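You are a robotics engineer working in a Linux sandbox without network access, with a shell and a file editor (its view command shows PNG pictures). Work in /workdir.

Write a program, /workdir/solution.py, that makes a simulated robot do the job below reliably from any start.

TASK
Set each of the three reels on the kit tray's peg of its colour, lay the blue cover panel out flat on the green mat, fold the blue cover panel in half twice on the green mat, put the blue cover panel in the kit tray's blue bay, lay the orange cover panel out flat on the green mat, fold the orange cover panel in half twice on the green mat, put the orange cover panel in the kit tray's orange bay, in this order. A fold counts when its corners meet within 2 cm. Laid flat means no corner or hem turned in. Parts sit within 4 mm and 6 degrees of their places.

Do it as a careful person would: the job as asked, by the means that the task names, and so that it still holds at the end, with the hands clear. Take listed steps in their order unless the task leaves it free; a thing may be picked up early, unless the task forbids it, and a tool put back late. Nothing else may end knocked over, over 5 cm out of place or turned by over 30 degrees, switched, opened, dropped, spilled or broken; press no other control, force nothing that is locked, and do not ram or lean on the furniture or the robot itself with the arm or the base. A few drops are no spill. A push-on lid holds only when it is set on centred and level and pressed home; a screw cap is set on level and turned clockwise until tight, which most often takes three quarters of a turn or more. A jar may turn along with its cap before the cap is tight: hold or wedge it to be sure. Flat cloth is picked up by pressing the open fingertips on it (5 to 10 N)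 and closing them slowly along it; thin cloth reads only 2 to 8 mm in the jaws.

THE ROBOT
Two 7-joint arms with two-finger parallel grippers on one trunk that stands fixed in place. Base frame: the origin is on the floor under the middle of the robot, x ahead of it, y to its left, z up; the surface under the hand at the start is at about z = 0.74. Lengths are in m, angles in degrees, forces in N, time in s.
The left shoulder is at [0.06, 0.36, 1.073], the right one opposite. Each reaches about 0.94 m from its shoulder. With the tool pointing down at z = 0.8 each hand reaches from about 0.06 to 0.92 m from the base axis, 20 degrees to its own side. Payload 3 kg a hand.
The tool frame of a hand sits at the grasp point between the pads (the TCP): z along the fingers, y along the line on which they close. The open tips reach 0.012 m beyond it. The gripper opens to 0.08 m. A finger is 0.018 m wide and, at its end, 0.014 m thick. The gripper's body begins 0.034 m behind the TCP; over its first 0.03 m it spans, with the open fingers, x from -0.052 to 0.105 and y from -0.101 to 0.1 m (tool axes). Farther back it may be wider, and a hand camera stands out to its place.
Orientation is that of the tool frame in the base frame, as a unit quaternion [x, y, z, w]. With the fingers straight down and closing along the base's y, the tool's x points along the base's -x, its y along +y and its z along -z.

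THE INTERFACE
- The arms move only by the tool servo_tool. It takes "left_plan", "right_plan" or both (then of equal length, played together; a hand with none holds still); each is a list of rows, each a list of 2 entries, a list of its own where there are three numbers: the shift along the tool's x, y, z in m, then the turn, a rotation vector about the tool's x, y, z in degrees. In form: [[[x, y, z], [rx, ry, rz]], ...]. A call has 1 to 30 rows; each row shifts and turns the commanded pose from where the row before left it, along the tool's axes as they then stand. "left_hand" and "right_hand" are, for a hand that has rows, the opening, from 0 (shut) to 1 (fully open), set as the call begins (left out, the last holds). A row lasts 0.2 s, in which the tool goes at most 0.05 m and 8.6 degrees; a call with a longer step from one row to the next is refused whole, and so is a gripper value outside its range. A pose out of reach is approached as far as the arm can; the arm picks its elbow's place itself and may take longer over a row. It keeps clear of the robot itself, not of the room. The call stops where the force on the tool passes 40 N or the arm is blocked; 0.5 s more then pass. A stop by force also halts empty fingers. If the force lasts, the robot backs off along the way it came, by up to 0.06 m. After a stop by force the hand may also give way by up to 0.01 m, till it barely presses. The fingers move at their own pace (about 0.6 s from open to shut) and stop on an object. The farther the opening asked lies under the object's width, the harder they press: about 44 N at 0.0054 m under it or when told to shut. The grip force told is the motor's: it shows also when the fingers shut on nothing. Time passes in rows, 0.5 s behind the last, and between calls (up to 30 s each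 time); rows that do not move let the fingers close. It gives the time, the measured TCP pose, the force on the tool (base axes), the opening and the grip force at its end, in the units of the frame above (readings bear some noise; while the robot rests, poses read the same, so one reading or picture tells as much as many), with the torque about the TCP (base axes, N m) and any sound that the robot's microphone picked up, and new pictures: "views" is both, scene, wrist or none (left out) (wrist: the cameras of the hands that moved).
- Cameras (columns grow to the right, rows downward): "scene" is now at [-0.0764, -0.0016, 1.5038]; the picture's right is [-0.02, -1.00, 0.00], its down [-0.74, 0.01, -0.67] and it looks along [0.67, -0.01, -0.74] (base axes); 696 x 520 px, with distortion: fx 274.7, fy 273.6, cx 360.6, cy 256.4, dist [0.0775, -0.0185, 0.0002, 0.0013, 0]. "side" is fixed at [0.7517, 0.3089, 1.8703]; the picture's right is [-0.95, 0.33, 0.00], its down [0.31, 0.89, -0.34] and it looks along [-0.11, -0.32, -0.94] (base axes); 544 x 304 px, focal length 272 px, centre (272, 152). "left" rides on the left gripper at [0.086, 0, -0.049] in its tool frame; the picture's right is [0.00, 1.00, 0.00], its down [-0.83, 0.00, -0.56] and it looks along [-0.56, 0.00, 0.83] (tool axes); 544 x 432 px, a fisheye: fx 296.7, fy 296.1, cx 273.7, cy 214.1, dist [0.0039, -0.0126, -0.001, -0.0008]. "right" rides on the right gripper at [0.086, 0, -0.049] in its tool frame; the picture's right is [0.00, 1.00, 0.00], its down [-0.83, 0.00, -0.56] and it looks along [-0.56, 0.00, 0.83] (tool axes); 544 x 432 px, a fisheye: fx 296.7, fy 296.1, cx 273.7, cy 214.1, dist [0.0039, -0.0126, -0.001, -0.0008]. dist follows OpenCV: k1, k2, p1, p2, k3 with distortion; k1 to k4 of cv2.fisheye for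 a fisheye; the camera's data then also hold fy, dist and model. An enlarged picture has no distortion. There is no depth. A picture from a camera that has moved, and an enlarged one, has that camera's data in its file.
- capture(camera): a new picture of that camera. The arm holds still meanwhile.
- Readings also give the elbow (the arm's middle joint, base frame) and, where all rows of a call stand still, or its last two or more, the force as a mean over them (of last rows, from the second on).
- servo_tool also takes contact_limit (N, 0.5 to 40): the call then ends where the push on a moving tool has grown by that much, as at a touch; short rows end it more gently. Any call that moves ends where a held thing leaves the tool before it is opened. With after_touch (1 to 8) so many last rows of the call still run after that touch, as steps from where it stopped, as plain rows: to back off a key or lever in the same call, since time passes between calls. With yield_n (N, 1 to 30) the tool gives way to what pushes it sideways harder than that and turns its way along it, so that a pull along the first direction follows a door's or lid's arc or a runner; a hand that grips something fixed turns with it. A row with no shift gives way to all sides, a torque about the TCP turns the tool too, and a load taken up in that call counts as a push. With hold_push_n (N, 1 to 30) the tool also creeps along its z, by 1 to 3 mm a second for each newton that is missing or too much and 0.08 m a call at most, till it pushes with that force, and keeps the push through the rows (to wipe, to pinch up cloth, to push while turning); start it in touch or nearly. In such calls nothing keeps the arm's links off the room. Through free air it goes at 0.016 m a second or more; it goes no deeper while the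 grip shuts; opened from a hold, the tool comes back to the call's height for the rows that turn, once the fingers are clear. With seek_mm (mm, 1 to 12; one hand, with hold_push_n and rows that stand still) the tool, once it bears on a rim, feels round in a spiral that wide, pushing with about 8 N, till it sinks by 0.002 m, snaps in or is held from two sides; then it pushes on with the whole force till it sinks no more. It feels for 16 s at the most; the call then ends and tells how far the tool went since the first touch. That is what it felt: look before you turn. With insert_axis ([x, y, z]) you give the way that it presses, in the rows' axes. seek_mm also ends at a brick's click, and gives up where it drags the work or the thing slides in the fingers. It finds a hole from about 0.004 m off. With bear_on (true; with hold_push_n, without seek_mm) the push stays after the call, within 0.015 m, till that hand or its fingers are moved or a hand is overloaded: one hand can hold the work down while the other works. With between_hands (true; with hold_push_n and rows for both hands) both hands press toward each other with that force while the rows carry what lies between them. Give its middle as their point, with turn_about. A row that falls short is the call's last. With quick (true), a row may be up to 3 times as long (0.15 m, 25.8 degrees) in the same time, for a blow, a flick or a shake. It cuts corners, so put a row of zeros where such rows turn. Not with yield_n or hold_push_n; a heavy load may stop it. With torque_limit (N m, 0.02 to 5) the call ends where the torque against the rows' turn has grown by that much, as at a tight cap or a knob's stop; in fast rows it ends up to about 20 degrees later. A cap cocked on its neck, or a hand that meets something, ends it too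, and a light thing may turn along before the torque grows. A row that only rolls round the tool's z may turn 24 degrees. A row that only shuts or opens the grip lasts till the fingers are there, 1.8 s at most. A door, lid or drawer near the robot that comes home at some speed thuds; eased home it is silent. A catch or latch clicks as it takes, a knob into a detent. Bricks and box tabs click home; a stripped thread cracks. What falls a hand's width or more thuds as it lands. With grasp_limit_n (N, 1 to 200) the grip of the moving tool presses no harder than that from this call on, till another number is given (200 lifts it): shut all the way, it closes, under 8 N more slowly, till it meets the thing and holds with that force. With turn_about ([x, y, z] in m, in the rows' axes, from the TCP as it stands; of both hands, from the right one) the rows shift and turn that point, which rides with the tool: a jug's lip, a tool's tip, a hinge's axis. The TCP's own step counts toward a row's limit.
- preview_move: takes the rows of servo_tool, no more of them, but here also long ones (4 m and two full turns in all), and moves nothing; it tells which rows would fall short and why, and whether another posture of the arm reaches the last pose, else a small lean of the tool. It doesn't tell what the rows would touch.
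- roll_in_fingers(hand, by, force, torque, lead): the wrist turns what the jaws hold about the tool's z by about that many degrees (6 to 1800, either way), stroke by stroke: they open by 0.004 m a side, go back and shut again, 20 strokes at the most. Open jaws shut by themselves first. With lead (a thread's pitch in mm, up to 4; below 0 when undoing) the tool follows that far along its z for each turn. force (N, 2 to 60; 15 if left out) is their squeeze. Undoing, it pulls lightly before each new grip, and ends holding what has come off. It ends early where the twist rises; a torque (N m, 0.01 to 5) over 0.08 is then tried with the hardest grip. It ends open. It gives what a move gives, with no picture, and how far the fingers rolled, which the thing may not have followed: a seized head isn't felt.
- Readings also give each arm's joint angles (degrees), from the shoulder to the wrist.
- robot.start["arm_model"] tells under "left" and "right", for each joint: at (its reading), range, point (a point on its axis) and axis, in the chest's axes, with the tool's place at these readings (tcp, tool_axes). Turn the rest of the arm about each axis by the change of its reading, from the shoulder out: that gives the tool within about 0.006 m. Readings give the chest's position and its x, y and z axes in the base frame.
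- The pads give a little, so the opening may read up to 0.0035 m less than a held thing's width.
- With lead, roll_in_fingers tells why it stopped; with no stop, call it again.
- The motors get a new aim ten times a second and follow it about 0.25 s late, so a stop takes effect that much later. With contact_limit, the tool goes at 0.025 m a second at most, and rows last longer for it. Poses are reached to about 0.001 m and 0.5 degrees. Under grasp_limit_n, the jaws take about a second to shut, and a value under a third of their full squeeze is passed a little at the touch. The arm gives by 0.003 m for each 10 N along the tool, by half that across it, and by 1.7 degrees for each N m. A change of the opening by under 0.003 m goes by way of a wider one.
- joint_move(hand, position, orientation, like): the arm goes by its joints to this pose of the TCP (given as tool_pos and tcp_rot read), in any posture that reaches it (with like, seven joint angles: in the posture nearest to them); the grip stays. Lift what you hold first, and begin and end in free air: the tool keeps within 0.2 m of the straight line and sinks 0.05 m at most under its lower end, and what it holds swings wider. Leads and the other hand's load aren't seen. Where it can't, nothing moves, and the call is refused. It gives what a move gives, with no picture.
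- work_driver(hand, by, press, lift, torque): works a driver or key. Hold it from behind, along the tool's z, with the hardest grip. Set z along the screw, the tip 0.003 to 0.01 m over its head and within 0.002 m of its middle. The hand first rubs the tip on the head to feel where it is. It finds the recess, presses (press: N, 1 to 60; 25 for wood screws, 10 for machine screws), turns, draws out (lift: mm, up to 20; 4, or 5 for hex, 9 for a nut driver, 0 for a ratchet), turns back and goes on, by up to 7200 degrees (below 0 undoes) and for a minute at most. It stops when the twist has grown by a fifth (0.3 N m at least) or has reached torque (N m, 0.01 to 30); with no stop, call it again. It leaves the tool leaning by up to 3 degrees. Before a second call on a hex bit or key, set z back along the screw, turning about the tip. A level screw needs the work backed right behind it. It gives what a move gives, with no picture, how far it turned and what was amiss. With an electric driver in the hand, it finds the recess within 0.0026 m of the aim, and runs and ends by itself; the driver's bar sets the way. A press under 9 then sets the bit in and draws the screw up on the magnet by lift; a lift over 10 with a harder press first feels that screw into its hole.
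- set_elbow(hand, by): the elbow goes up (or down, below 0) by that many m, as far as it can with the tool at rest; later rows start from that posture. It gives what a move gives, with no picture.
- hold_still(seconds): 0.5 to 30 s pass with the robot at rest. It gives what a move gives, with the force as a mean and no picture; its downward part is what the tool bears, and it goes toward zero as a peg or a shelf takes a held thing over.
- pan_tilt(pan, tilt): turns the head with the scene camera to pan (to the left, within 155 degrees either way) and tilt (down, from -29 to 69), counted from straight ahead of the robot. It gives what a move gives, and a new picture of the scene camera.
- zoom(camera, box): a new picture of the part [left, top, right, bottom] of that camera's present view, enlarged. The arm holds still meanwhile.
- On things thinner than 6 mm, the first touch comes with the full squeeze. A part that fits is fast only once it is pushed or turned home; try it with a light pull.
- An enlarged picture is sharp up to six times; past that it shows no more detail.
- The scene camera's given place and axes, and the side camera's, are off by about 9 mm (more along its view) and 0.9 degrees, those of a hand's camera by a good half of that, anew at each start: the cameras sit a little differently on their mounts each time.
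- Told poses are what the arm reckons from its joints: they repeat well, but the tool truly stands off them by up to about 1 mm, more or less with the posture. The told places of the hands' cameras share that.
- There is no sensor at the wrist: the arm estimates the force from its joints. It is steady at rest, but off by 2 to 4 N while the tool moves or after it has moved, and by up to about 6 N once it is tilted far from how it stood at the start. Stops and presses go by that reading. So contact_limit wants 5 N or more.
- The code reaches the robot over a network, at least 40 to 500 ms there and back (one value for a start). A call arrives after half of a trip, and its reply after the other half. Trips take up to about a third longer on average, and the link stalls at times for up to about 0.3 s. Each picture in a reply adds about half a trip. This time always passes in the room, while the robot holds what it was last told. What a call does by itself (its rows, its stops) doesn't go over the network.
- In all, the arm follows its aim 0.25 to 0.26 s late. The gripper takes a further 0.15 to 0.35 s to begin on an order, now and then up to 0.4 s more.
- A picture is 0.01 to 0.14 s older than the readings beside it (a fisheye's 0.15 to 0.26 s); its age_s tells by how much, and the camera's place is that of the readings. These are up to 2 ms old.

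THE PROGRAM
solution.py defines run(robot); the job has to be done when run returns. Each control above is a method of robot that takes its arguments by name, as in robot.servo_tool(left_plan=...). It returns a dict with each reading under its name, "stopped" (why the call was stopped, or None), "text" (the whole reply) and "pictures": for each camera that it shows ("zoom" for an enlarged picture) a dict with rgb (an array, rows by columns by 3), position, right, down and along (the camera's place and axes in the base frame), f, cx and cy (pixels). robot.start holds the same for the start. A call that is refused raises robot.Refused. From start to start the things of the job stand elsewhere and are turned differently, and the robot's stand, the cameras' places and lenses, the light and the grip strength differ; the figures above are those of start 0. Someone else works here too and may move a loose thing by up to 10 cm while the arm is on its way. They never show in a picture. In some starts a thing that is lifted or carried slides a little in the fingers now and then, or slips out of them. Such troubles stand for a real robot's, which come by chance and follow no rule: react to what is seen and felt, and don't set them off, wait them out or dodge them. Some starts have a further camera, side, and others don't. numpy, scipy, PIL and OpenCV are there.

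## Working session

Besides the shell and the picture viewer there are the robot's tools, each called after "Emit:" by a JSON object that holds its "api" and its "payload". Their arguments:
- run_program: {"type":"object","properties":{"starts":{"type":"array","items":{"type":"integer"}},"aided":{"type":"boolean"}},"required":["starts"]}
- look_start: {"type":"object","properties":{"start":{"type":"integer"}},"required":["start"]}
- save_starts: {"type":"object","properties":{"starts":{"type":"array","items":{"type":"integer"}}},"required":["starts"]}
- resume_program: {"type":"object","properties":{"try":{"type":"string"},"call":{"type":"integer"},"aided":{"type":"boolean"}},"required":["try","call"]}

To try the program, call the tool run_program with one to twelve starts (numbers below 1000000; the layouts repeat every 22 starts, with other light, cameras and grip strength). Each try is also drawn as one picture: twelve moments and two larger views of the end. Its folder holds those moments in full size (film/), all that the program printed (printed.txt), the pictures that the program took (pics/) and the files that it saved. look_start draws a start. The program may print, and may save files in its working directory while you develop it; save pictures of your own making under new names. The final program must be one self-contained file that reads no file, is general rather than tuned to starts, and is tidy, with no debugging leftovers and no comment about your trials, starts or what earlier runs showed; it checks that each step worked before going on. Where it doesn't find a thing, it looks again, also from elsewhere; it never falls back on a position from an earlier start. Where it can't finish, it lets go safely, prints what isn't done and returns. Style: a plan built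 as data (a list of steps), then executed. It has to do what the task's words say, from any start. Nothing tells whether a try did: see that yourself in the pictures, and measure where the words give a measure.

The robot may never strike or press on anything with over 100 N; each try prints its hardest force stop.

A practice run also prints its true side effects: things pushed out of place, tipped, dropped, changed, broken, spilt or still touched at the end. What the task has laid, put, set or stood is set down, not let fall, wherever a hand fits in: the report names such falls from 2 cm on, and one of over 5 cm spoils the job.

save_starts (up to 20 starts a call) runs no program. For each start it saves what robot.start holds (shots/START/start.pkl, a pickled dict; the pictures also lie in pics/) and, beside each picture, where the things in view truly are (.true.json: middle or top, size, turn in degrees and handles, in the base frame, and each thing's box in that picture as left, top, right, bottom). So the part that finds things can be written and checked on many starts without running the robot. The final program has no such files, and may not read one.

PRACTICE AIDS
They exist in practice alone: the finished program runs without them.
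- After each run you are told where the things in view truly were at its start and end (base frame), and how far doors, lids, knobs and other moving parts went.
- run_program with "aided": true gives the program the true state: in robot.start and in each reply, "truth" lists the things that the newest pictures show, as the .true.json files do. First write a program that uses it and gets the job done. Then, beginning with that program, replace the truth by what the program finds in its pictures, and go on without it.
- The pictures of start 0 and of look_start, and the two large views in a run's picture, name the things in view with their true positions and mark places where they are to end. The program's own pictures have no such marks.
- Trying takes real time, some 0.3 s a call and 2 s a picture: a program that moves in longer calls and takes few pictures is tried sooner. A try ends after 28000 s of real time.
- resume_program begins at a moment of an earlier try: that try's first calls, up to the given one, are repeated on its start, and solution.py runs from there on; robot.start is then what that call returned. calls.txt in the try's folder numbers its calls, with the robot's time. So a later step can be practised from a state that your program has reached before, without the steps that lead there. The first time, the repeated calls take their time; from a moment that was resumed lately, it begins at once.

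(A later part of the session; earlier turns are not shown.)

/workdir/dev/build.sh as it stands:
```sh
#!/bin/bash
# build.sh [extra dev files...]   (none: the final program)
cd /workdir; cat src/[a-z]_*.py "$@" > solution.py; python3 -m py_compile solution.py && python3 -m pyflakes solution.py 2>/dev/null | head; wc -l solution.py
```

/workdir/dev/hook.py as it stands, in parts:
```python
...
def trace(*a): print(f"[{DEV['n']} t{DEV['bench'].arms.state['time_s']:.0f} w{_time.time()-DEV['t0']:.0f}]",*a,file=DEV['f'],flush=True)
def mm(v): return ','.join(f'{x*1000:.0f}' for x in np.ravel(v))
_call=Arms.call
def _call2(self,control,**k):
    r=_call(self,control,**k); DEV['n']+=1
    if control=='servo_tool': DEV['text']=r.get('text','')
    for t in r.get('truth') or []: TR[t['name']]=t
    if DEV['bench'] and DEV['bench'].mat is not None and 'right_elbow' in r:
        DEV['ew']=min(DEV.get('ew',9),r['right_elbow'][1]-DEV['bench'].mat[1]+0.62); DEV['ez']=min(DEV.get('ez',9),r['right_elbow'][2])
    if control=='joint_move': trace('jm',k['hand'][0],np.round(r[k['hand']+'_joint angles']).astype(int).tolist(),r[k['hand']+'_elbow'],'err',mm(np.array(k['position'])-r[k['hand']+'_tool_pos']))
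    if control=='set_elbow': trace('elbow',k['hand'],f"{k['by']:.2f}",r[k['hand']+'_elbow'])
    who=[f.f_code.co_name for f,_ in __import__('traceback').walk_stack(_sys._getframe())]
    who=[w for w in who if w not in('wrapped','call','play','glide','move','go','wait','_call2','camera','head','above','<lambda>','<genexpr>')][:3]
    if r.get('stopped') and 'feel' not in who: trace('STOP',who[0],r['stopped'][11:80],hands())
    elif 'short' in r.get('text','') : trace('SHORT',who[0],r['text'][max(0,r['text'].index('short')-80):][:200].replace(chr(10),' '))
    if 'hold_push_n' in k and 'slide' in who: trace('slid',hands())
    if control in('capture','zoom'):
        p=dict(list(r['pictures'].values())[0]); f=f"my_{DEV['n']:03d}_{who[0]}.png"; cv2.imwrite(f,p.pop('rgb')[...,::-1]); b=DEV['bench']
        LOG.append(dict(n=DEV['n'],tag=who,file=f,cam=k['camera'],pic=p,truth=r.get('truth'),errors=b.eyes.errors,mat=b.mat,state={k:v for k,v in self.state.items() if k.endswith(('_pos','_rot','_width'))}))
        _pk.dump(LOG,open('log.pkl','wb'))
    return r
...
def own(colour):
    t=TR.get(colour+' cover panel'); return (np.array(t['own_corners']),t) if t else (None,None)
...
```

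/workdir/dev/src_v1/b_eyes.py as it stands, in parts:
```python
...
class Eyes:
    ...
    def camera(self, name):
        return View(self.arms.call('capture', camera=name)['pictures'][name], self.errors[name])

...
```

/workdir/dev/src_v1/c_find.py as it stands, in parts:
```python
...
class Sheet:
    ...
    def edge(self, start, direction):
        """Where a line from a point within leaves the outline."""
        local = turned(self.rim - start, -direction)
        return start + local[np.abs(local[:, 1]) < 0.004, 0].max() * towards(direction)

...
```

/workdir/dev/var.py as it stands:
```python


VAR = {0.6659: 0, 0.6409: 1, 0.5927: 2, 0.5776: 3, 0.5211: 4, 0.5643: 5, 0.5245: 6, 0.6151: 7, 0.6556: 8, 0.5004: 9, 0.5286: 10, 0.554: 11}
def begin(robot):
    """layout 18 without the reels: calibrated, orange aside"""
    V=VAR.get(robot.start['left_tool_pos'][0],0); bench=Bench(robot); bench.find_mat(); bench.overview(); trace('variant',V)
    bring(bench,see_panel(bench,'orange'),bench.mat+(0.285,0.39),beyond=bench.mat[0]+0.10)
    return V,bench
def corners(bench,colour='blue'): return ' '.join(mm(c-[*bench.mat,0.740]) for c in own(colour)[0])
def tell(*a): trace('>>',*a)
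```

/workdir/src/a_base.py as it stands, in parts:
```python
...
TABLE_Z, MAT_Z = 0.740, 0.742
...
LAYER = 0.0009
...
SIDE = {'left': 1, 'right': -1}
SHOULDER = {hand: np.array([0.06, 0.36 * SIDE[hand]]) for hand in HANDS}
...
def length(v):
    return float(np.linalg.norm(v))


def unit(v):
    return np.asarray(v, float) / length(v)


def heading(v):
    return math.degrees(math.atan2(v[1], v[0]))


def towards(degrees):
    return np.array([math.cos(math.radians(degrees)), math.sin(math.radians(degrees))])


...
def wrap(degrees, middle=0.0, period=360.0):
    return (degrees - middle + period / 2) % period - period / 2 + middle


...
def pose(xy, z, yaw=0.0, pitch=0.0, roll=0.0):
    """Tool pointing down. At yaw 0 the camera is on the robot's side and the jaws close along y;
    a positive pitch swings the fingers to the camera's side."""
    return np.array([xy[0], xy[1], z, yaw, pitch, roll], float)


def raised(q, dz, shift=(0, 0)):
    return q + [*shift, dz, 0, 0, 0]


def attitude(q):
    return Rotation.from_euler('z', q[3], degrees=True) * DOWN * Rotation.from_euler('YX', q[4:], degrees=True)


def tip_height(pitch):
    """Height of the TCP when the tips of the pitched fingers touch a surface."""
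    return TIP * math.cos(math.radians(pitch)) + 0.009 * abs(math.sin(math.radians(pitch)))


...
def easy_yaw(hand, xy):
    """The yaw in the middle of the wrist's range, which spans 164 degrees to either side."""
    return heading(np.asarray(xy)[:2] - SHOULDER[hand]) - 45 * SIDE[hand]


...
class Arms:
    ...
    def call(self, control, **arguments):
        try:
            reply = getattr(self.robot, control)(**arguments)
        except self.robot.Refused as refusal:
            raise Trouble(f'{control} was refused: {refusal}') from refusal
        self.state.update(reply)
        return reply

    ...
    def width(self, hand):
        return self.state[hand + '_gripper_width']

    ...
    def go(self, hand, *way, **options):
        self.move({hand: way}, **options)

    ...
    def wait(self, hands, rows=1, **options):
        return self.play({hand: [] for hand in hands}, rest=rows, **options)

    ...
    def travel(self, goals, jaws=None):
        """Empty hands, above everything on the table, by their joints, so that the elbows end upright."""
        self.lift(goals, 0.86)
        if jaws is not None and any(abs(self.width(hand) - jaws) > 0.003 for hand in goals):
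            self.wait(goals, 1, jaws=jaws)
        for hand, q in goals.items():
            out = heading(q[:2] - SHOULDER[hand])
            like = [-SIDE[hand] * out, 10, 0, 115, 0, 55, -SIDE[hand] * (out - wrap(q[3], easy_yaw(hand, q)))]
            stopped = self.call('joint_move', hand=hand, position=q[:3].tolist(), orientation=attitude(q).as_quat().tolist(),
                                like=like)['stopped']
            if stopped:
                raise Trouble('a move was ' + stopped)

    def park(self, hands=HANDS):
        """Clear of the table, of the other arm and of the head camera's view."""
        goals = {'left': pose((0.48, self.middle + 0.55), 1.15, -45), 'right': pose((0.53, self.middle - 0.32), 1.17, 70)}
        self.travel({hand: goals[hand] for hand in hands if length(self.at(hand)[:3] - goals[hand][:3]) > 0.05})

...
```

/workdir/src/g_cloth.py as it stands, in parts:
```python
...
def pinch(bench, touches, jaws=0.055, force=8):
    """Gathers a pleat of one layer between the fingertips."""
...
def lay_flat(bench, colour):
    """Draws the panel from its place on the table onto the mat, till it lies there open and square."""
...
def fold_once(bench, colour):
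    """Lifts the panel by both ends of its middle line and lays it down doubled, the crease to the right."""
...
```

```bash
cd /workdir; cat dev/res.py dev/rb.sh dev/mkres.py; tail -8 runs/065_start18/calls.txt | cut -c1-150; tail -5 runs/065_start84/calls.txt | cut -c1-150; grep above runs/065_start{84,150,216}/trace.txt; cat dev/crop.py | head -20
```

```text
def resumed(robot,mounted=True):
    robot.start.setdefault('pictures',{}); robot.start['pictures']['scene']=robot.capture(camera='scene')['pictures']['scene']
    b=Bench(robot); b.mat=np.array([0.490427412459846, -0.08581980260318398]); b.table=b.mat+TABLE_FROM_MAT; b.arms.middle=b.mat[1]
    b.eyes.errors={k:np.array(v) for k,v in {'left': [0.0024900300247225177, -0.0017205180958478538, 0.001647905987934847, 0.005473880300700815, -0.009759245348355126, 0.00040605957097362587], 'right': [-0.0006051279788348205, 0.0035329367306845905, 0.003660594422997078, -0.01066729283159939, -0.00040943733165872486, 0.005994574731897861], 'scene': [-0.003536370336550044, 0.0003682025974002167, 0.003631837428693646, 0.009892620603772172, 0.011932606955503253, -0.009703405496171526]}.items()}
    b.arms.call('capture',camera='scene')
    t=TR['kit tray']; o=np.array(TR["kit tray's orange bay"]['top'][:2]); c=np.array(t['centre'][:2]); b.tray=Tray(c,heading(o-c)-90)
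    if mounted: b.mounted=set(REELS)
    return b
#!/bin/bash
# rb.sh "MODE python literal" files...
cd /workdir; echo "MODE=$1" > dev/mode.py; shift; dev/build.sh dev/hook.py dev/quick.py dev/res.py dev/mode.py "$@"
# mkres.py run : writes dev/res.py with the calibration of that run
import pickle,sys,numpy as np
L=pickle.load(open(f'/workdir/runs/{sys.argv[1]}/log.pkl','rb'))[-1]
open('/workdir/dev/res.py','w').write(f'''

def resumed(robot,mounted=True):
    robot.start.setdefault('pictures',{{}}); robot.start['pictures']['scene']=robot.capture(camera='scene')['pictures']['scene']
    b=Bench(robot); b.mat=np.array({L['mat'].tolist()}); b.table=b.mat+TABLE_FROM_MAT; b.arms.middle=b.mat[1]
    b.eyes.errors={{k:np.array(v) for k,v in {({k:v.tolist() for k,v in L['errors'].items()})}.items()}}
    b.arms.call('capture',camera='scene')
    t=TR['kit tray']; o=np.array(TR["kit tray's orange bay"]['top'][:2]); c=np.array(t['centre'][:2]); b.tray=Tray(c,heading(o-c)-90)
    if mounted: b.mounted=set(REELS)
    return b
''')
47 78.1 s servo_tool
48 80.0 s servo_tool
49 81.4 s servo_tool
50 86.2 s servo_tool
51 87.2 s servo_tool
52 93.0 s servo_tool
53 94.6 s servo_tool
54 95.9 s servo_tool
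55 110.0 s joint_move
56 111.3 s servo_tool
57 113.9 s joint_move
58 114.1 s capture
59 115.5 s servo_tool
runs/065_start84/trace.txt:[58 t114 w340] above blue @-1,50 yaw -0.3 size 301,178 area 0.504 | H near -9,4 far -8,-1 ang 0.2 top12
runs/065_start150/trace.txt:[60 t107 w367] above blue @-2,51 yaw -0.2 size 300,177 area 0.503 | H near -8,4 far -7,0 ang 0.2 top14
runs/065_start216/trace.txt:[60 t111 w371] above blue @-2,51 yaw 0.1 size 299,177 area 0.501 | H near -8,5 far -8,0 ang 0.4 top12
import sys,cv2,numpy as np
cols=int(sys.argv[1]); l,t,r,b=map(int,sys.argv[2].split(',')); s=float(sys.argv[3]); ims=[]
for f in sys.argv[4:]:
    im=cv2.resize(cv2.imread(f)[t:b,l:r],None,fx=s,fy=s,interpolation=cv2.INTER_CUBIC); im=np.uint8(255*(im/255.)**0.65)
    cv2.putText(im,f.split('start')[-1].replace('/my_',':')[:8],(3,14),0,0.5,(0,255,255),1); ims.append(im)
while len(ims)%cols: ims.append(0*ims[0])
cv2.imwrite('/workdir/dev/s.png',np.vstack([np.hstack(ims[i:i+cols]) for i in range(0,len(ims),cols)]))
```

```bash
cd /workdir; python3 - <<'EOF'
s=open('src/a_base.py').read()
a=s.index("        for hand, q in goals.items():\n            out = heading"); b=s.index("    def park(")
s=s[:a]+'''        for hand, q in goals.items():
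            out = heading(q[:2] - SHOULDER[hand])
            like = [-SIDE[hand] * out, 10, 0, 115, 0, 55, -SIDE[hand] * (out - wrap(q[3], easy_yaw(hand, q)))]
            try:
                stopped = self.call('joint_move', hand=hand, position=q[:3].tolist(), like=like,
                                    orientation=attitude(q).as_quat().tolist())['stopped']
            except Trouble:
                stopped = True
            if stopped:
                self.go(hand, q)

'''+s[b:]
open('src/a_base.py','w').write(s)
s=open('dev/hook.py').read()
s=s.replace("    r=_call(self,control,**k); DEV['n']+=1","    try: r=_call(self,control,**k)\n    except Trouble as e: trace('REFUSED',control,k.get('hand'),str(e)[-60:]); raise\n    DEV['n']+=1")
open('dev/hook.py','w').write(s)
EOF
cat > dev/y5.py <<'EOF'


def exc(bench,tag,cam='left'):
    bench.eyes.camera(cam); C,t=own('blue')
    tell(tag,f"eb {282-1000*length(C[2]-C[1]):.0f} et {282-1000*length(C[3]-C[0]):.0f} top {t['top_z']*1000-742:.0f} |",' '.join(mm(c-[*bench.mat,.742]) for c in C),f"w {bench.arms.width('left')*1000:.1f} {bench.arms.width('right')*1000:.1f}")

def run(robot):
    V,bench=begin(robot); arms=bench.arms
    try:
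        lay_flat(bench,'blue'); fold_once(bench,'blue'); sheet=bench.cloth
        yaw=sheet.yaw; n=towards(yaw+90); C=own('blue')[0][:,:2]
        mo=sheet.edge(C.mean(0)-0.05*n,yaw+90); mc=sheet.edge(sheet.corners[:2].mean(0)+0.05*n,yaw-90); line=heading(mo-mc); n=unit(mo-mc)
        R=lambda d,up,p: pose(mc+d*n,MAT_Z+2*LAYER+tip_height(p)+up,line,p)
        L=lambda d,up,p: pose(mo-d*n,MAT_Z+2*LAYER+tip_height(p)+up,line-180,p)
        arms.travel({'right':R(0.016,0.1,0),'left':L(-0.07,0.11,0)},jaws=0.08); arms.go('left',L(-0.07,0.035,-25)); exc(bench,'start')
        if V<6:
            w,p0=[(0.055,0),(0.08,0),(0.055,10),(0.08,10),(0.055,-12),(0.08,-12)][V]
            pinch(bench,{'right':R(0.018,0,p0)},w); exc(bench,f'pinched {w} {p0}')
            for up,p in ([(0.008,p0),(0.012,p0-12),(0.016,p0-24),(0.03,p0-24),(0.05,p0-24)] if V<4 else [(0.01,-12),(0.025,-12),(0.045,-12),(0.07,-12),(0.1,-12)]):
                arms.go('right',R(0.018,up,p),step=0.01,turn=4); exc(bench,f'up {up} {p}')
        elif V<10:
            w0,w,step,up=[(0.055,0.045,0.03,0.002),(0.07,0.06,0.03,0.002),(0.07,0.035,0.02,0.003),(0.07,0.05,0.04,0.0)][V-6]
            pinch(bench,{'right':R(0.018,0,0)},w0); exc(bench,f'pinched {w0} {w} {step} {up}'); d=0.018
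            while d<0.14:
                arms.go('right',R(d,0.004,0),jaws=w); d+=step
                if d>0.1: arms.go('left',L(-0.07-(d-0.1),0.035,-25))
                arms.go('right',R(d,0.006,0),R(d,up,0),step=0.015); arms.wait(['right'],3,jaws=0,grasp_limit_n=12); arms.wait(['right'],1,jaws=0,grasp_limit_n=200)
                exc(bench,f'walk {d:.3f}')
        else:
            w=[0.055,0.04][V-10]
            q=L(0.010,-LAYER,-12); arms.go('left',raised(q,0.06)); arms.go('right',R(-0.03,0.1,-10))
            pinch(bench,{'left':q},w); exc(bench,f'strip {w}')
            arms.go('left',raised(q,0.004),jaws=0.03); exc(bench,'opened')
            arms.go('left',L(0.022,0.004,-12),L(0.022,0.001,-12),step=0.008); exc(bench,'slid'); arms.wait(['left'],3,jaws=0,grasp_limit_n=12); arms.wait(['left'],1,jaws=0,grasp_limit_n=200); exc(bench,'clamped')
            arms.go('left',L(0.022,0.03,-12),step=0.01); exc(bench,'lifted')
    except Trouble as t: tell('trouble',t)
EOF
dev/build.sh dev/hook.py dev/var.py dev/y5.py
```

```text
1248 solution.py
```

Emit:
{"api": "run_program", "payload": {"starts": [18,40,62,84,106,128,150,172,194,216,238,260], "aided": true}}

```text
start 18: the program ran to its end; ended at 142 s after 87 calls; force stops 0; side effects: sk blue is still touched; picture: runs/067_start18/film.png
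truly, at the start (base frame, m): kit tray middle [0.573, -0.461, 0.775], turned 93.0 degrees; orange thread reel middle [0.721, -0.237, 0.765], turned -95.0 degrees; blue thread reel middle [0.789, -0.08, 0.765], turned 156.0 degrees; elastic reel middle [0.707, -0.064, 0.757], turned -94.0 degrees; blue cover panel middle [0.401, 0.231, 0.738], its own corners [[0.272, 0.398, 0.693], [0.281, 0.058, 0.713], [0.547, 0.068, 0.742], [0.524, 0.409, 0.741]], 98% lying open; green mat top [0.49, -0.085, 0.742], turned -90.0 degrees; kit tray's blue bay top [0.688, -0.454, 0.744], turned 93.0 degrees; orange cover panel middle [0.664, 0.266, 0.741], its own corners [[0.789, 0.074, 0.74], [0.827, 0.413, 0.74], [0.548, 0.452, 0.741], [0.51, 0.113, 0.743]], 100% lying open; kit tray's orange bay top [0.458, -0.467, 0.744], turned 93.0 degrees
truly, at the end (base frame, m): kit tray middle [0.573, -0.461, 0.775], turned 93.0 degrees; orange thread reel middle [0.721, -0.237, 0.765], turned -95.0 degrees; blue thread reel middle [0.789, -0.08, 0.765], turned 156.0 degrees; elastic reel middle [0.707, -0.064, 0.757], turned -94.0 degrees; blue cover panel middle [0.496, -0.047, 0.76], its own corners [[0.387, 0.031, 0.743], [0.354, 0.024, 0.744], [0.628, 0.025, 0.742], [0.597, 0.016, 0.745]], 42% lying open; green mat top [0.49, -0.085, 0.742], turned -90.0 degrees; kit tray's blue bay top [0.688, -0.454, 0.744], turned 93.0 degrees; orange cover panel middle [0.77, 0.304, 0.74], its own corners [[0.92, 0.13, 0.74], [0.912, 0.472, 0.74], [0.63, 0.472, 0.741], [0.638, 0.132, 0.74]], 100% lying open; kit tray's orange bay top [0.458, -0.467, 0.744], turned 93.0 degrees
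truly, parts that move: top grey cabinet drawer slides from 0 (shut) to 315 (open) mm: 0 at the start, 0 to 0 on the way, 0 at the end

start 40: the program ran to its end; ended at 133 s after 79 calls; force stops 0; side effects: sk blue is still touched; picture: runs/067_start40/film.png
truly, at the start (base frame, m): kit tray middle [0.573, -0.461, 0.775], turned 93.0 degrees; orange thread reel middle [0.721, -0.237, 0.765], turned -95.0 degrees; blue thread reel middle [0.789, -0.08, 0.765], turned 156.0 degrees; elastic reel middle [0.707, -0.064, 0.757], turned -94.0 degrees; blue cover panel middle [0.401, 0.231, 0.738], its own corners [[0.272, 0.398, 0.693], [0.281, 0.058, 0.713], [0.547, 0.068, 0.742], [0.524, 0.409, 0.741]], 98% lying open; green mat top [0.49, -0.085, 0.742], turned -90.0 degrees; kit tray's blue bay top [0.688, -0.454, 0.744], turned 93.0 degrees; orange cover panel middle [0.664, 0.266, 0.741], its own corners [[0.789, 0.074, 0.74], [0.827, 0.413, 0.74], [0.548, 0.452, 0.741], [0.51, 0.113, 0.743]], 100% lying open; kit tray's orange bay top [0.458, -0.467, 0.744], turned 93.0 degrees
truly, at the end (base frame, m): kit tray middle [0.573, -0.461, 0.775], turned 93.0 degrees; orange thread reel middle [0.721, -0.237, 0.765], turned -95.0 degrees; blue thread reel middle [0.789, -0.08, 0.765], turned 156.0 degrees; elastic reel middle [0.707, -0.064, 0.757], turned -94.0 degrees; blue cover panel middle [0.484, -0.048, 0.766], its own corners [[0.384, 0.015, 0.743], [0.348, 0.01, 0.744], [0.623, 0.02, 0.742], [0.544, 0.033, 0.744]], 39% lying open; green mat top [0.49, -0.085, 0.742], turned -90.0 degrees; kit tray's blue bay top [0.688, -0.454, 0.744], turned 93.0 degrees; orange cover panel middle [0.77, 0.304, 0.74], its own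 corners [[0.919, 0.13, 0.74], [0.912, 0.471, 0.74], [0.63, 0.473, 0.741], [0.637, 0.132, 0.74]], 100% lying open; kit tray's orange bay top [0.458, -0.467, 0.744], turned 93.0 degrees
truly, parts that move: top grey cabinet drawer slides from 0 (shut) to 315 (open) mm: 0 at the start, 0 to 0 on the way, 0 at the end

start 62: the program ran to its end; ended at 132 s after 81 calls; force stops 0; side effects: sk blue is still touched; picture: runs/067_start62/film.png
truly, at the start (base frame, m): kit tray middle [0.573, -0.461, 0.775], turned 93.0 degrees; orange thread reel middle [0.721, -0.237, 0.765], turned -95.0 degrees; blue thread reel middle [0.789, -0.08, 0.765], turned 156.0 degrees; elastic reel middle [0.707, -0.064, 0.757], turned -94.0 degrees; blue cover panel middle [0.401, 0.231, 0.738], its own corners [[0.272, 0.398, 0.693], [0.281, 0.058, 0.713], [0.547, 0.068, 0.742], [0.524, 0.409, 0.741]], 98% lying open; green mat top [0.49, -0.085, 0.742], turned -90.0 degrees; kit tray's blue bay top [0.688, -0.454, 0.744], turned 93.0 degrees; orange cover panel middle [0.664, 0.266, 0.741], its own corners [[0.789, 0.074, 0.74], [0.827, 0.413, 0.74], [0.548, 0.452, 0.741], [0.51, 0.113, 0.743]], 100% lying open; kit tray's orange bay top [0.458, -0.467, 0.744], turned 93.0 degrees
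truly, at the end (base frame, m): kit tray middle [0.573, -0.461, 0.775], turned 93.0 degrees; orange thread reel middle [0.721, -0.237, 0.765], turned -95.0 degrees; blue thread reel middle [0.789, -0.08, 0.765], turned 156.0 degrees; elastic reel middle [0.707, -0.064, 0.757], turned -94.0 degrees; blue cover panel middle [0.484, -0.042, 0.758], its own corners [[0.362, 0.04, 0.743], [0.354, 0.039, 0.742], [0.627, 0.02, 0.742], [0.59, 0.03, 0.742]], 44% lying open; green mat top [0.49, -0.085, 0.742], turned -90.0 degrees; kit tray's blue bay top [0.688, -0.454, 0.744], turned 93.0 degrees; orange cover panel middle [0.771, 0.305, 0.74], its own corners [[0.921, 0.131, 0.74], [0.912, 0.473, 0.74], [0.63, 0.473, 0.741], [0.639, 0.132, 0.74]], 100% lying open; kit tray's orange bay top [0.458, -0.467, 0.744], turned 93.0 degrees
truly, parts that move: top grey cabinet drawer slides from 0 (shut) to 315 (open) mm: 0 at the start, 0 to 0 on the way, 0 at the end

start 84: the program ran to its end; ended at 142 s after 81 calls; force stops 0; side effects: sk blue is still touched; picture: runs/067_start84/film.png
truly, at the start (base frame, m): kit tray middle [0.573, -0.461, 0.775], turned 93.0 degrees; orange thread reel middle [0.721, -0.237, 0.765], turned -95.0 degrees; blue thread reel middle [0.789, -0.08, 0.765], turned 156.0 degrees; elastic reel middle [0.707, -0.064, 0.757], turned -94.0 degrees; blue cover panel middle [0.401, 0.231, 0.738], its own corners [[0.272, 0.398, 0.693], [0.281, 0.058, 0.713], [0.547, 0.068, 0.742], [0.524, 0.409, 0.741]], 98% lying open; green mat top [0.49, -0.085, 0.742], turned -90.0 degrees; kit tray's blue bay top [0.688, -0.454, 0.744], turned 93.0 degrees; orange cover panel middle [0.664, 0.266, 0.741], its own corners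 [[0.789, 0.074, 0.74], [0.827, 0.413, 0.74], [0.548, 0.452, 0.741], [0.51, 0.113, 0.743]], 100% lying open; kit tray's orange bay top [0.458, -0.467, 0.744], turned 93.0 degrees
truly, at the end (base frame, m): kit tray middle [0.573, -0.461, 0.775], turned 93.0 degrees; orange thread reel middle [0.721, -0.237, 0.765], turned -95.0 degrees; blue thread reel middle [0.789, -0.08, 0.765], turned 156.0 degrees; elastic reel middle [0.707, -0.064, 0.757], turned -94.0 degrees; blue cover panel middle [0.482, -0.04, 0.767], its own corners [[0.377, 0.024, 0.743], [0.358, 0.034, 0.742], [0.628, 0.022, 0.742], [0.527, 0.038, 0.744]], 36% lying open; green mat top [0.49, -0.085, 0.742], turned -90.0 degrees; kit tray's blue bay top [0.688, -0.454, 0.744], turned 93.0 degrees; orange cover panel middle [0.77, 0.305, 0.74], its own corners [[0.921, 0.131, 0.74], [0.911, 0.473, 0.74], [0.629, 0.472, 0.741], [0.639, 0.131, 0.74]], 100% lying open; kit tray's orange bay top [0.458, -0.467, 0.744], turned 93.0 degrees
truly, parts that move: top grey cabinet drawer slides from 0 (shut) to 315 (open) mm: 0 at the start, 0 to 0 on the way, 0 at the end

start 106: the program ran to its end; ended at 173 s after 82 calls; force stops 0; side effects: sk blue is still touched; picture: runs/067_start106/film.png
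truly, at the start (base frame, m): kit tray middle [0.573, -0.461, 0.775], turned 93.0 degrees; orange thread reel middle [0.721, -0.237, 0.765], turned -95.0 degrees; blue thread reel middle [0.789, -0.08, 0.765], turned 156.0 degrees; elastic reel middle [0.707, -0.064, 0.757], turned -94.0 degrees; blue cover panel middle [0.401, 0.231, 0.738], its own corners [[0.272, 0.398, 0.693], [0.281, 0.058, 0.713], [0.547, 0.068, 0.742], [0.524, 0.409, 0.741]], 98% lying open; green mat top [0.49, -0.085, 0.742], turned -90.0 degrees; kit tray's blue bay top [0.688, -0.454, 0.744], turned 93.0 degrees; orange cover panel middle [0.664, 0.266, 0.741], its own corners [[0.789, 0.074, 0.74], [0.827, 0.413, 0.74], [0.548, 0.452, 0.741], [0.51, 0.113, 0.743]], 100% lying open; kit tray's orange bay top [0.458, -0.467, 0.744], turned 93.0 degrees
truly, at the end (base frame, m): kit tray middle [0.573, -0.461, 0.775], turned 93.0 degrees; orange thread reel middle [0.721, -0.237, 0.765], turned -95.0 degrees; blue thread reel middle [0.789, -0.08, 0.765], turned 156.0 degrees; elastic reel middle [0.707, -0.064, 0.757], turned -94.0 degrees; blue cover panel middle [0.494, -0.061, 0.784], its own corners [[0.403, -0.002, 0.743], [0.382, -0.001, 0.743], [0.61, -0.02, 0.742], [0.565, -0.006, 0.743]], 29% lying open; green mat top [0.49, -0.085, 0.742], turned -90.0 degrees; kit tray's blue bay top [0.688, -0.454, 0.744], turned 93.0 degrees; orange cover panel middle [0.771, 0.304, 0.74], its own corners [[0.922, 0.131, 0.74], [0.912, 0.472, 0.74], [0.63, 0.471, 0.741], [0.64, 0.131, 0.74]], 100% lying open; kit tray's orange bay top [0.458, -0.467, 0.744], turned 93.0 degrees
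truly, parts that move: top grey cabinet drawer slides from 0 (shut) to 315 (open) mm: 0 at the start, 0 to 0 on the way, 0 at the end

start 128: the program ran to its end; ended at 138 s after 81 calls; force stops 0; side effects: sk blue is still touched; picture: runs/067_start128/film.png
truly, at the start (base frame, m): kit tray middle [0.573, -0.461, 0.775], turned 93.0 degrees; orange thread reel middle [0.721, -0.237, 0.765], turned -95.0 degrees; blue thread reel middle [0.789, -0.08, 0.765], turned 156.0 degrees; elastic reel middle [0.707, -0.064, 0.757], turned -94.0 degrees; blue cover panel middle [0.401, 0.231, 0.738], its own corners [[0.272, 0.398, 0.693], [0.281, 0.058, 0.713], [0.547, 0.068, 0.742], [0.524, 0.409, 0.741]], 98% lying open; green mat top [0.49, -0.085, 0.742], turned -90.0 degrees; kit tray's blue bay top [0.688, -0.454, 0.744], turned 93.0 degrees; orange cover panel middle [0.664, 0.266, 0.741], its own corners [[0.789, 0.074, 0.74], [0.827, 0.413, 0.74], [0.548, 0.452, 0.741], [0.51, 0.113, 0.743]], 100% lying open; kit tray's orange bay top [0.458, -0.467, 0.744], turned 93.0 degrees
truly, at the end (base frame, m): kit tray middle [0.573, -0.461, 0.775], turned 93.0 degrees; orange thread reel middle [0.721, -0.237, 0.765], turned -95.0 degrees; blue thread reel middle [0.789, -0.08, 0.765], turned 156.0 degrees; elastic reel middle [0.707, -0.064, 0.757], turned -94.0 degrees; blue cover panel middle [0.493, -0.062, 0.794], its own corners [[0.4, -0.015, 0.743], [0.38, -0.023, 0.744], [0.616, -0.022, 0.742], [0.556, -0.004, 0.744]], 27% lying open; green mat top [0.49, -0.085, 0.742], turned -90.0 degrees; kit tray's blue bay top [0.688, -0.454, 0.744], turned 93.0 degrees; orange cover panel middle [0.771, 0.304, 0.74], its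 own corners [[0.922, 0.131, 0.74], [0.911, 0.473, 0.74], [0.629, 0.471, 0.741], [0.641, 0.13, 0.74]], 100% lying open; kit tray's orange bay top [0.458, -0.467, 0.744], turned 93.0 degrees
truly, parts that move: top grey cabinet drawer slides from 0 (shut) to 315 (open) mm: 0 at the start, 0 to 0 on the way, 0 at the end

start 150: the program ran to its end; ended at 167 s after 98 calls; force stops 0; side effects: sk blue is still touched; picture: runs/067_start150/film.png
truly, at the start (base frame, m): kit tray middle [0.573, -0.46, 0.775], turned 93.0 degrees; orange thread reel middle [0.721, -0.237, 0.765], turned -95.0 degrees; blue thread reel middle [0.789, -0.08, 0.765], turned 156.0 degrees; elastic reel middle [0.707, -0.064, 0.757], turned -94.0 degrees; blue cover panel middle [0.401, 0.231, 0.738], its own corners [[0.272, 0.398, 0.693], [0.281, 0.058, 0.713], [0.547, 0.069, 0.742], [0.524, 0.409, 0.741]], 98% lying open; green mat top [0.49, -0.085, 0.742], turned -90.0 degrees; kit tray's blue bay top [0.689, -0.454, 0.744], turned 93.0 degrees; orange cover panel middle [0.664, 0.266, 0.741], its own corners [[0.789, 0.074, 0.74], [0.827, 0.413, 0.74], [0.547, 0.452, 0.741], [0.51, 0.113, 0.743]], 100% lying open; kit tray's orange bay top [0.458, -0.467, 0.744], turned 93.0 degrees
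truly, at the end (base frame, m): kit tray middle [0.573, -0.46, 0.775], turned 93.0 degrees; orange thread reel middle [0.721, -0.237, 0.765], turned -95.0 degrees; blue thread reel middle [0.789, -0.08, 0.765], turned 156.0 degrees; elastic reel middle [0.707, -0.064, 0.757], turned -94.0 degrees; blue cover panel middle [0.491, -0.03, 0.745], its own corners [[0.382, 0.07, 0.744], [0.357, 0.044, 0.744], [0.638, 0.035, 0.742], [0.56, 0.076, 0.744]], 50% lying open; green mat top [0.49, -0.085, 0.742], turned -90.0 degrees; kit tray's blue bay top [0.689, -0.454, 0.744], turned 93.0 degrees; orange cover panel middle [0.771, 0.305, 0.74], its own corners [[0.922, 0.131, 0.74], [0.912, 0.473, 0.74], [0.63, 0.472, 0.741], [0.64, 0.132, 0.74]], 100% lying open; kit tray's orange bay top [0.458, -0.467, 0.744], turned 93.0 degrees
truly, parts that move: top grey cabinet drawer slides from 0 (shut) to 315 (open) mm: 0 at the start, 0 to 0 on the way, 0 at the end

start 172: the program ran to its end; ended at 200 s after 100 calls; force stops 0; side effects: sk blue is still touched; picture: runs/067_start172/film.png
truly, at the start (base frame, m): kit tray middle [0.573, -0.461, 0.775], turned 93.0 degrees; orange thread reel middle [0.721, -0.237, 0.765], turned -95.0 degrees; blue thread reel middle [0.789, -0.08, 0.765], turned 156.0 degrees; elastic reel middle [0.707, -0.064, 0.757], turned -94.0 degrees; blue cover panel middle [0.401, 0.231, 0.738], its own corners [[0.272, 0.398, 0.693], [0.281, 0.058, 0.713], [0.547, 0.068, 0.742], [0.524, 0.409, 0.741]], 98% lying open; green mat top [0.49, -0.085, 0.742], turned -90.0 degrees; kit tray's blue bay top [0.688, -0.454, 0.744], turned 93.0 degrees; orange cover panel middle [0.664, 0.266, 0.741], its own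 corners [[0.789, 0.074, 0.74], [0.827, 0.413, 0.74], [0.548, 0.452, 0.741], [0.51, 0.113, 0.743]], 100% lying open; kit tray's orange bay top [0.458, -0.467, 0.744], turned 93.0 degrees
truly, at the end (base frame, m): kit tray middle [0.573, -0.461, 0.775], turned 93.0 degrees; orange thread reel middle [0.721, -0.237, 0.765], turned -95.0 degrees; blue thread reel middle [0.789, -0.08, 0.765], turned 156.0 degrees; elastic reel middle [0.707, -0.064, 0.757], turned -94.0 degrees; blue cover panel middle [0.495, -0.02, 0.748], its own corners [[0.371, 0.076, 0.743], [0.353, 0.035, 0.743], [0.633, 0.03, 0.742], [0.602, 0.079, 0.743]], 47% lying open; green mat top [0.49, -0.085, 0.742], turned -90.0 degrees; kit tray's blue bay top [0.688, -0.454, 0.744], turned 93.0 degrees; orange cover panel middle [0.77, 0.303, 0.74], its own corners [[0.919, 0.128, 0.74], [0.912, 0.47, 0.74], [0.63, 0.471, 0.741], [0.637, 0.131, 0.74]], 100% lying open; kit tray's orange bay top [0.458, -0.467, 0.744], turned 93.0 degrees
truly, parts that move: top grey cabinet drawer slides from 0 (shut) to 315 (open) mm: 0 at the start, 0 to 0 on the way, 0 at the end

start 194: the program ran to its end; ended at 194 s after 109 calls; force stops 0; side effects: sk blue is still touched; picture: runs/067_start194/film.png
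truly, at the start (base frame, m): kit tray middle [0.573, -0.46, 0.775], turned 93.0 degrees; orange thread reel middle [0.721, -0.237, 0.765], turned -95.0 degrees; blue thread reel middle [0.789, -0.08, 0.765], turned 156.0 degrees; elastic reel middle [0.707, -0.064, 0.757], turned -94.0 degrees; blue cover panel middle [0.401, 0.231, 0.738], its own corners [[0.272, 0.398, 0.693], [0.281, 0.058, 0.713], [0.547, 0.069, 0.742], [0.524, 0.409, 0.741]], 98% lying open; green mat top [0.49, -0.085, 0.742], turned -90.0 degrees; kit tray's blue bay top [0.689, -0.454, 0.744], turned 93.0 degrees; orange cover panel middle [0.664, 0.266, 0.741], its own corners [[0.789, 0.074, 0.74], [0.827, 0.413, 0.74], [0.547, 0.452, 0.741], [0.51, 0.113, 0.743]], 100% lying open; kit tray's orange bay top [0.458, -0.467, 0.744], turned 93.0 degrees
truly, at the end (base frame, m): kit tray middle [0.573, -0.46, 0.775], turned 93.0 degrees; orange thread reel middle [0.721, -0.237, 0.765], turned -95.0 degrees; blue thread reel middle [0.789, -0.08, 0.765], turned 156.0 degrees; elastic reel middle [0.707, -0.064, 0.757], turned -94.0 degrees; blue cover panel middle [0.49, -0.041, 0.746], its own corners [[0.37, 0.05, 0.743], [0.351, 0.032, 0.744], [0.63, 0.03, 0.742], [0.588, 0.044, 0.744]], 47% lying open; green mat top [0.49, -0.085, 0.742], turned -90.0 degrees; kit tray's blue bay top [0.689, -0.454, 0.744], turned 93.0 degrees; orange cover panel middle [0.77, 0.303, 0.74], its own corners [[0.921, 0.13, 0.74], [0.911, 0.471, 0.74], [0.629, 0.47, 0.741], [0.639, 0.13, 0.74]], 100% lying open; kit tray's orange bay top [0.458, -0.467, 0.744], turned 93.0 degrees
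truly, parts that move: top grey cabinet drawer slides from 0 (shut) to 315 (open) mm: 0 at the start, 0 to 0 on the way, 0 at the end

start 216: the program ran to its end; ended at 159 s after 93 calls; force stops 0; side effects: none; picture: runs/067_start216/film.png
truly, at the start (base frame, m): kit tray middle [0.573, -0.461, 0.775], turned 93.0 degrees; orange thread reel middle [0.721, -0.237, 0.765], turned -95.0 degrees; blue thread reel middle [0.789, -0.08, 0.765], turned 156.0 degrees; elastic reel middle [0.707, -0.064, 0.757], turned -94.0 degrees; blue cover panel middle [0.401, 0.231, 0.738], its own corners [[0.272, 0.398, 0.693], [0.281, 0.058, 0.713], [0.547, 0.068, 0.742], [0.524, 0.409, 0.741]], 98% lying open; green mat top [0.49, -0.085, 0.742], turned -90.0 degrees; kit tray's blue bay top [0.688, -0.454, 0.744], turned 93.0 degrees; orange cover panel middle [0.664, 0.266, 0.741], its own corners [[0.789, 0.074, 0.74], [0.827, 0.413, 0.74], [0.548, 0.452, 0.741], [0.51, 0.113, 0.743]], 100% lying open; kit tray's orange bay top [0.458, -0.467, 0.744], turned 93.0 degrees
truly, at the end (base frame, m): kit tray middle [0.573, -0.461, 0.775], turned 93.0 degrees; orange thread reel middle [0.721, -0.237, 0.765], turned -95.0 degrees; blue thread reel middle [0.789, -0.08, 0.765], turned 156.0 degrees; elastic reel middle [0.707, -0.064, 0.757], turned -94.0 degrees; blue cover panel middle [0.494, -0.049, 0.748], its own corners [[0.393, 0.049, 0.743], [0.365, 0.029, 0.744], [0.616, 0.026, 0.742], [0.586, 0.027, 0.744]], 43% lying open; green mat top [0.49, -0.085, 0.742], turned -90.0 degrees; kit tray's blue bay top [0.688, -0.454, 0.744], turned 93.0 degrees; orange cover panel middle [0.771, 0.305, 0.74], its own corners [[0.921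, 0.131, 0.74], [0.912, 0.473, 0.74], [0.63, 0.473, 0.741], [0.639, 0.132, 0.74]], 100% lying open; kit tray's orange bay top [0.458, -0.467, 0.744], turned 93.0 degrees
truly, parts that move: top grey cabinet drawer slides from 0 (shut) to 315 (open) mm: 0 at the start, 0 to 0 on the way, 0 at the end

start 238: the program ran to its end; ended at 91 s after 53 calls; force stops 1, the hardest at 40 N; side effects: sk blue is still touched; picture: runs/067_start238/film.png
truly, at the start (base frame, m): kit tray middle [0.573, -0.461, 0.775], turned 93.0 degrees; orange thread reel middle [0.721, -0.237, 0.765], turned -95.0 degrees; blue thread reel middle [0.789, -0.08, 0.765], turned 156.0 degrees; elastic reel middle [0.707, -0.064, 0.757], turned -94.0 degrees; blue cover panel middle [0.401, 0.231, 0.738], its own corners [[0.272, 0.398, 0.693], [0.281, 0.058, 0.713], [0.547, 0.068, 0.742], [0.524, 0.409, 0.741]], 98% lying open; green mat top [0.49, -0.085, 0.742], turned -90.0 degrees; kit tray's blue bay top [0.688, -0.454, 0.744], turned 93.0 degrees; orange cover panel middle [0.664, 0.266, 0.741], its own corners [[0.789, 0.074, 0.74], [0.827, 0.413, 0.74], [0.548, 0.452, 0.741], [0.51, 0.113, 0.743]], 100% lying open; kit tray's orange bay top [0.458, -0.467, 0.744], turned 93.0 degrees
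truly, at the end (base frame, m): kit tray middle [0.573, -0.461, 0.775], turned 93.0 degrees; orange thread reel middle [0.721, -0.237, 0.765], turned -95.0 degrees; blue thread reel middle [0.789, -0.08, 0.765], turned 156.0 degrees; elastic reel middle [0.707, -0.064, 0.757], turned -94.0 degrees; blue cover panel middle [0.494, -0.088, 0.742], its own corners [[0.34, 0.08, 0.742], [0.354, -0.256, 0.742], [0.636, -0.254, 0.742], [0.622, 0.086, 0.744]], 100% lying open; green mat top [0.49, -0.085, 0.742], turned -90.0 degrees; kit tray's blue bay top [0.688, -0.454, 0.744], turned 93.0 degrees; orange cover panel middle [0.77, 0.304, 0.74], its own corners [[0.921, 0.131, 0.74], [0.911, 0.472, 0.74], [0.628, 0.471, 0.741], [0.639, 0.131, 0.74]], 100% lying open; kit tray's orange bay top [0.458, -0.467, 0.744], turned 93.0 degrees
truly, parts that move: top grey cabinet drawer slides from 0 (shut) to 315 (open) mm: 0 at the start, 0 to 0 on the way, 0 at the end

start 260: the program ran to its end; ended at 157 s after 74 calls; force stops 0; side effects: sk blue is still touched; picture: runs/067_start260/film.png
truly, at the start (base frame, m): kit tray middle [0.573, -0.461, 0.775], turned 93.0 degrees; orange thread reel middle [0.721, -0.237, 0.765], turned -95.0 degrees; blue thread reel middle [0.789, -0.08, 0.765], turned 156.0 degrees; elastic reel middle [0.707, -0.064, 0.757], turned -94.0 degrees; blue cover panel middle [0.401, 0.231, 0.738], its own corners [[0.272, 0.398, 0.693], [0.281, 0.058, 0.713], [0.547, 0.068, 0.742], [0.524, 0.409, 0.741]], 98% lying open; green mat top [0.49, -0.085, 0.742], turned -90.0 degrees; kit tray's blue bay top [0.688, -0.454, 0.744], turned 93.0 degrees; orange cover panel middle [0.664, 0.266, 0.741], its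 own corners [[0.789, 0.074, 0.74], [0.827, 0.413, 0.74], [0.548, 0.452, 0.741], [0.51, 0.113, 0.743]], 100% lying open; kit tray's orange bay top [0.458, -0.467, 0.744], turned 93.0 degrees
truly, at the end (base frame, m): kit tray middle [0.573, -0.461, 0.775], turned 93.0 degrees; orange thread reel middle [0.721, -0.237, 0.765], turned -95.0 degrees; blue thread reel middle [0.789, -0.08, 0.765], turned 156.0 degrees; elastic reel middle [0.707, -0.064, 0.757], turned -94.0 degrees; blue cover panel middle [0.497, -0.035, 0.745], its own corners [[0.369, 0.067, 0.744], [0.358, 0.044, 0.743], [0.636, 0.039, 0.742], [0.624, 0.043, 0.745]], 50% lying open; green mat top [0.49, -0.085, 0.742], turned -90.0 degrees; kit tray's blue bay top [0.688, -0.454, 0.744], turned 93.0 degrees; orange cover panel middle [0.772, 0.305, 0.74], its own corners [[0.922, 0.131, 0.74], [0.912, 0.473, 0.74], [0.63, 0.472, 0.741], [0.64, 0.132, 0.74]], 100% lying open; kit tray's orange bay top [0.458, -0.467, 0.744], turned 93.0 degrees
truly, parts that move: top grey cabinet drawer slides from 0 (shut) to 315 (open) mm: 0 at the start, 0 to 0 on the way, 0 at the end
```

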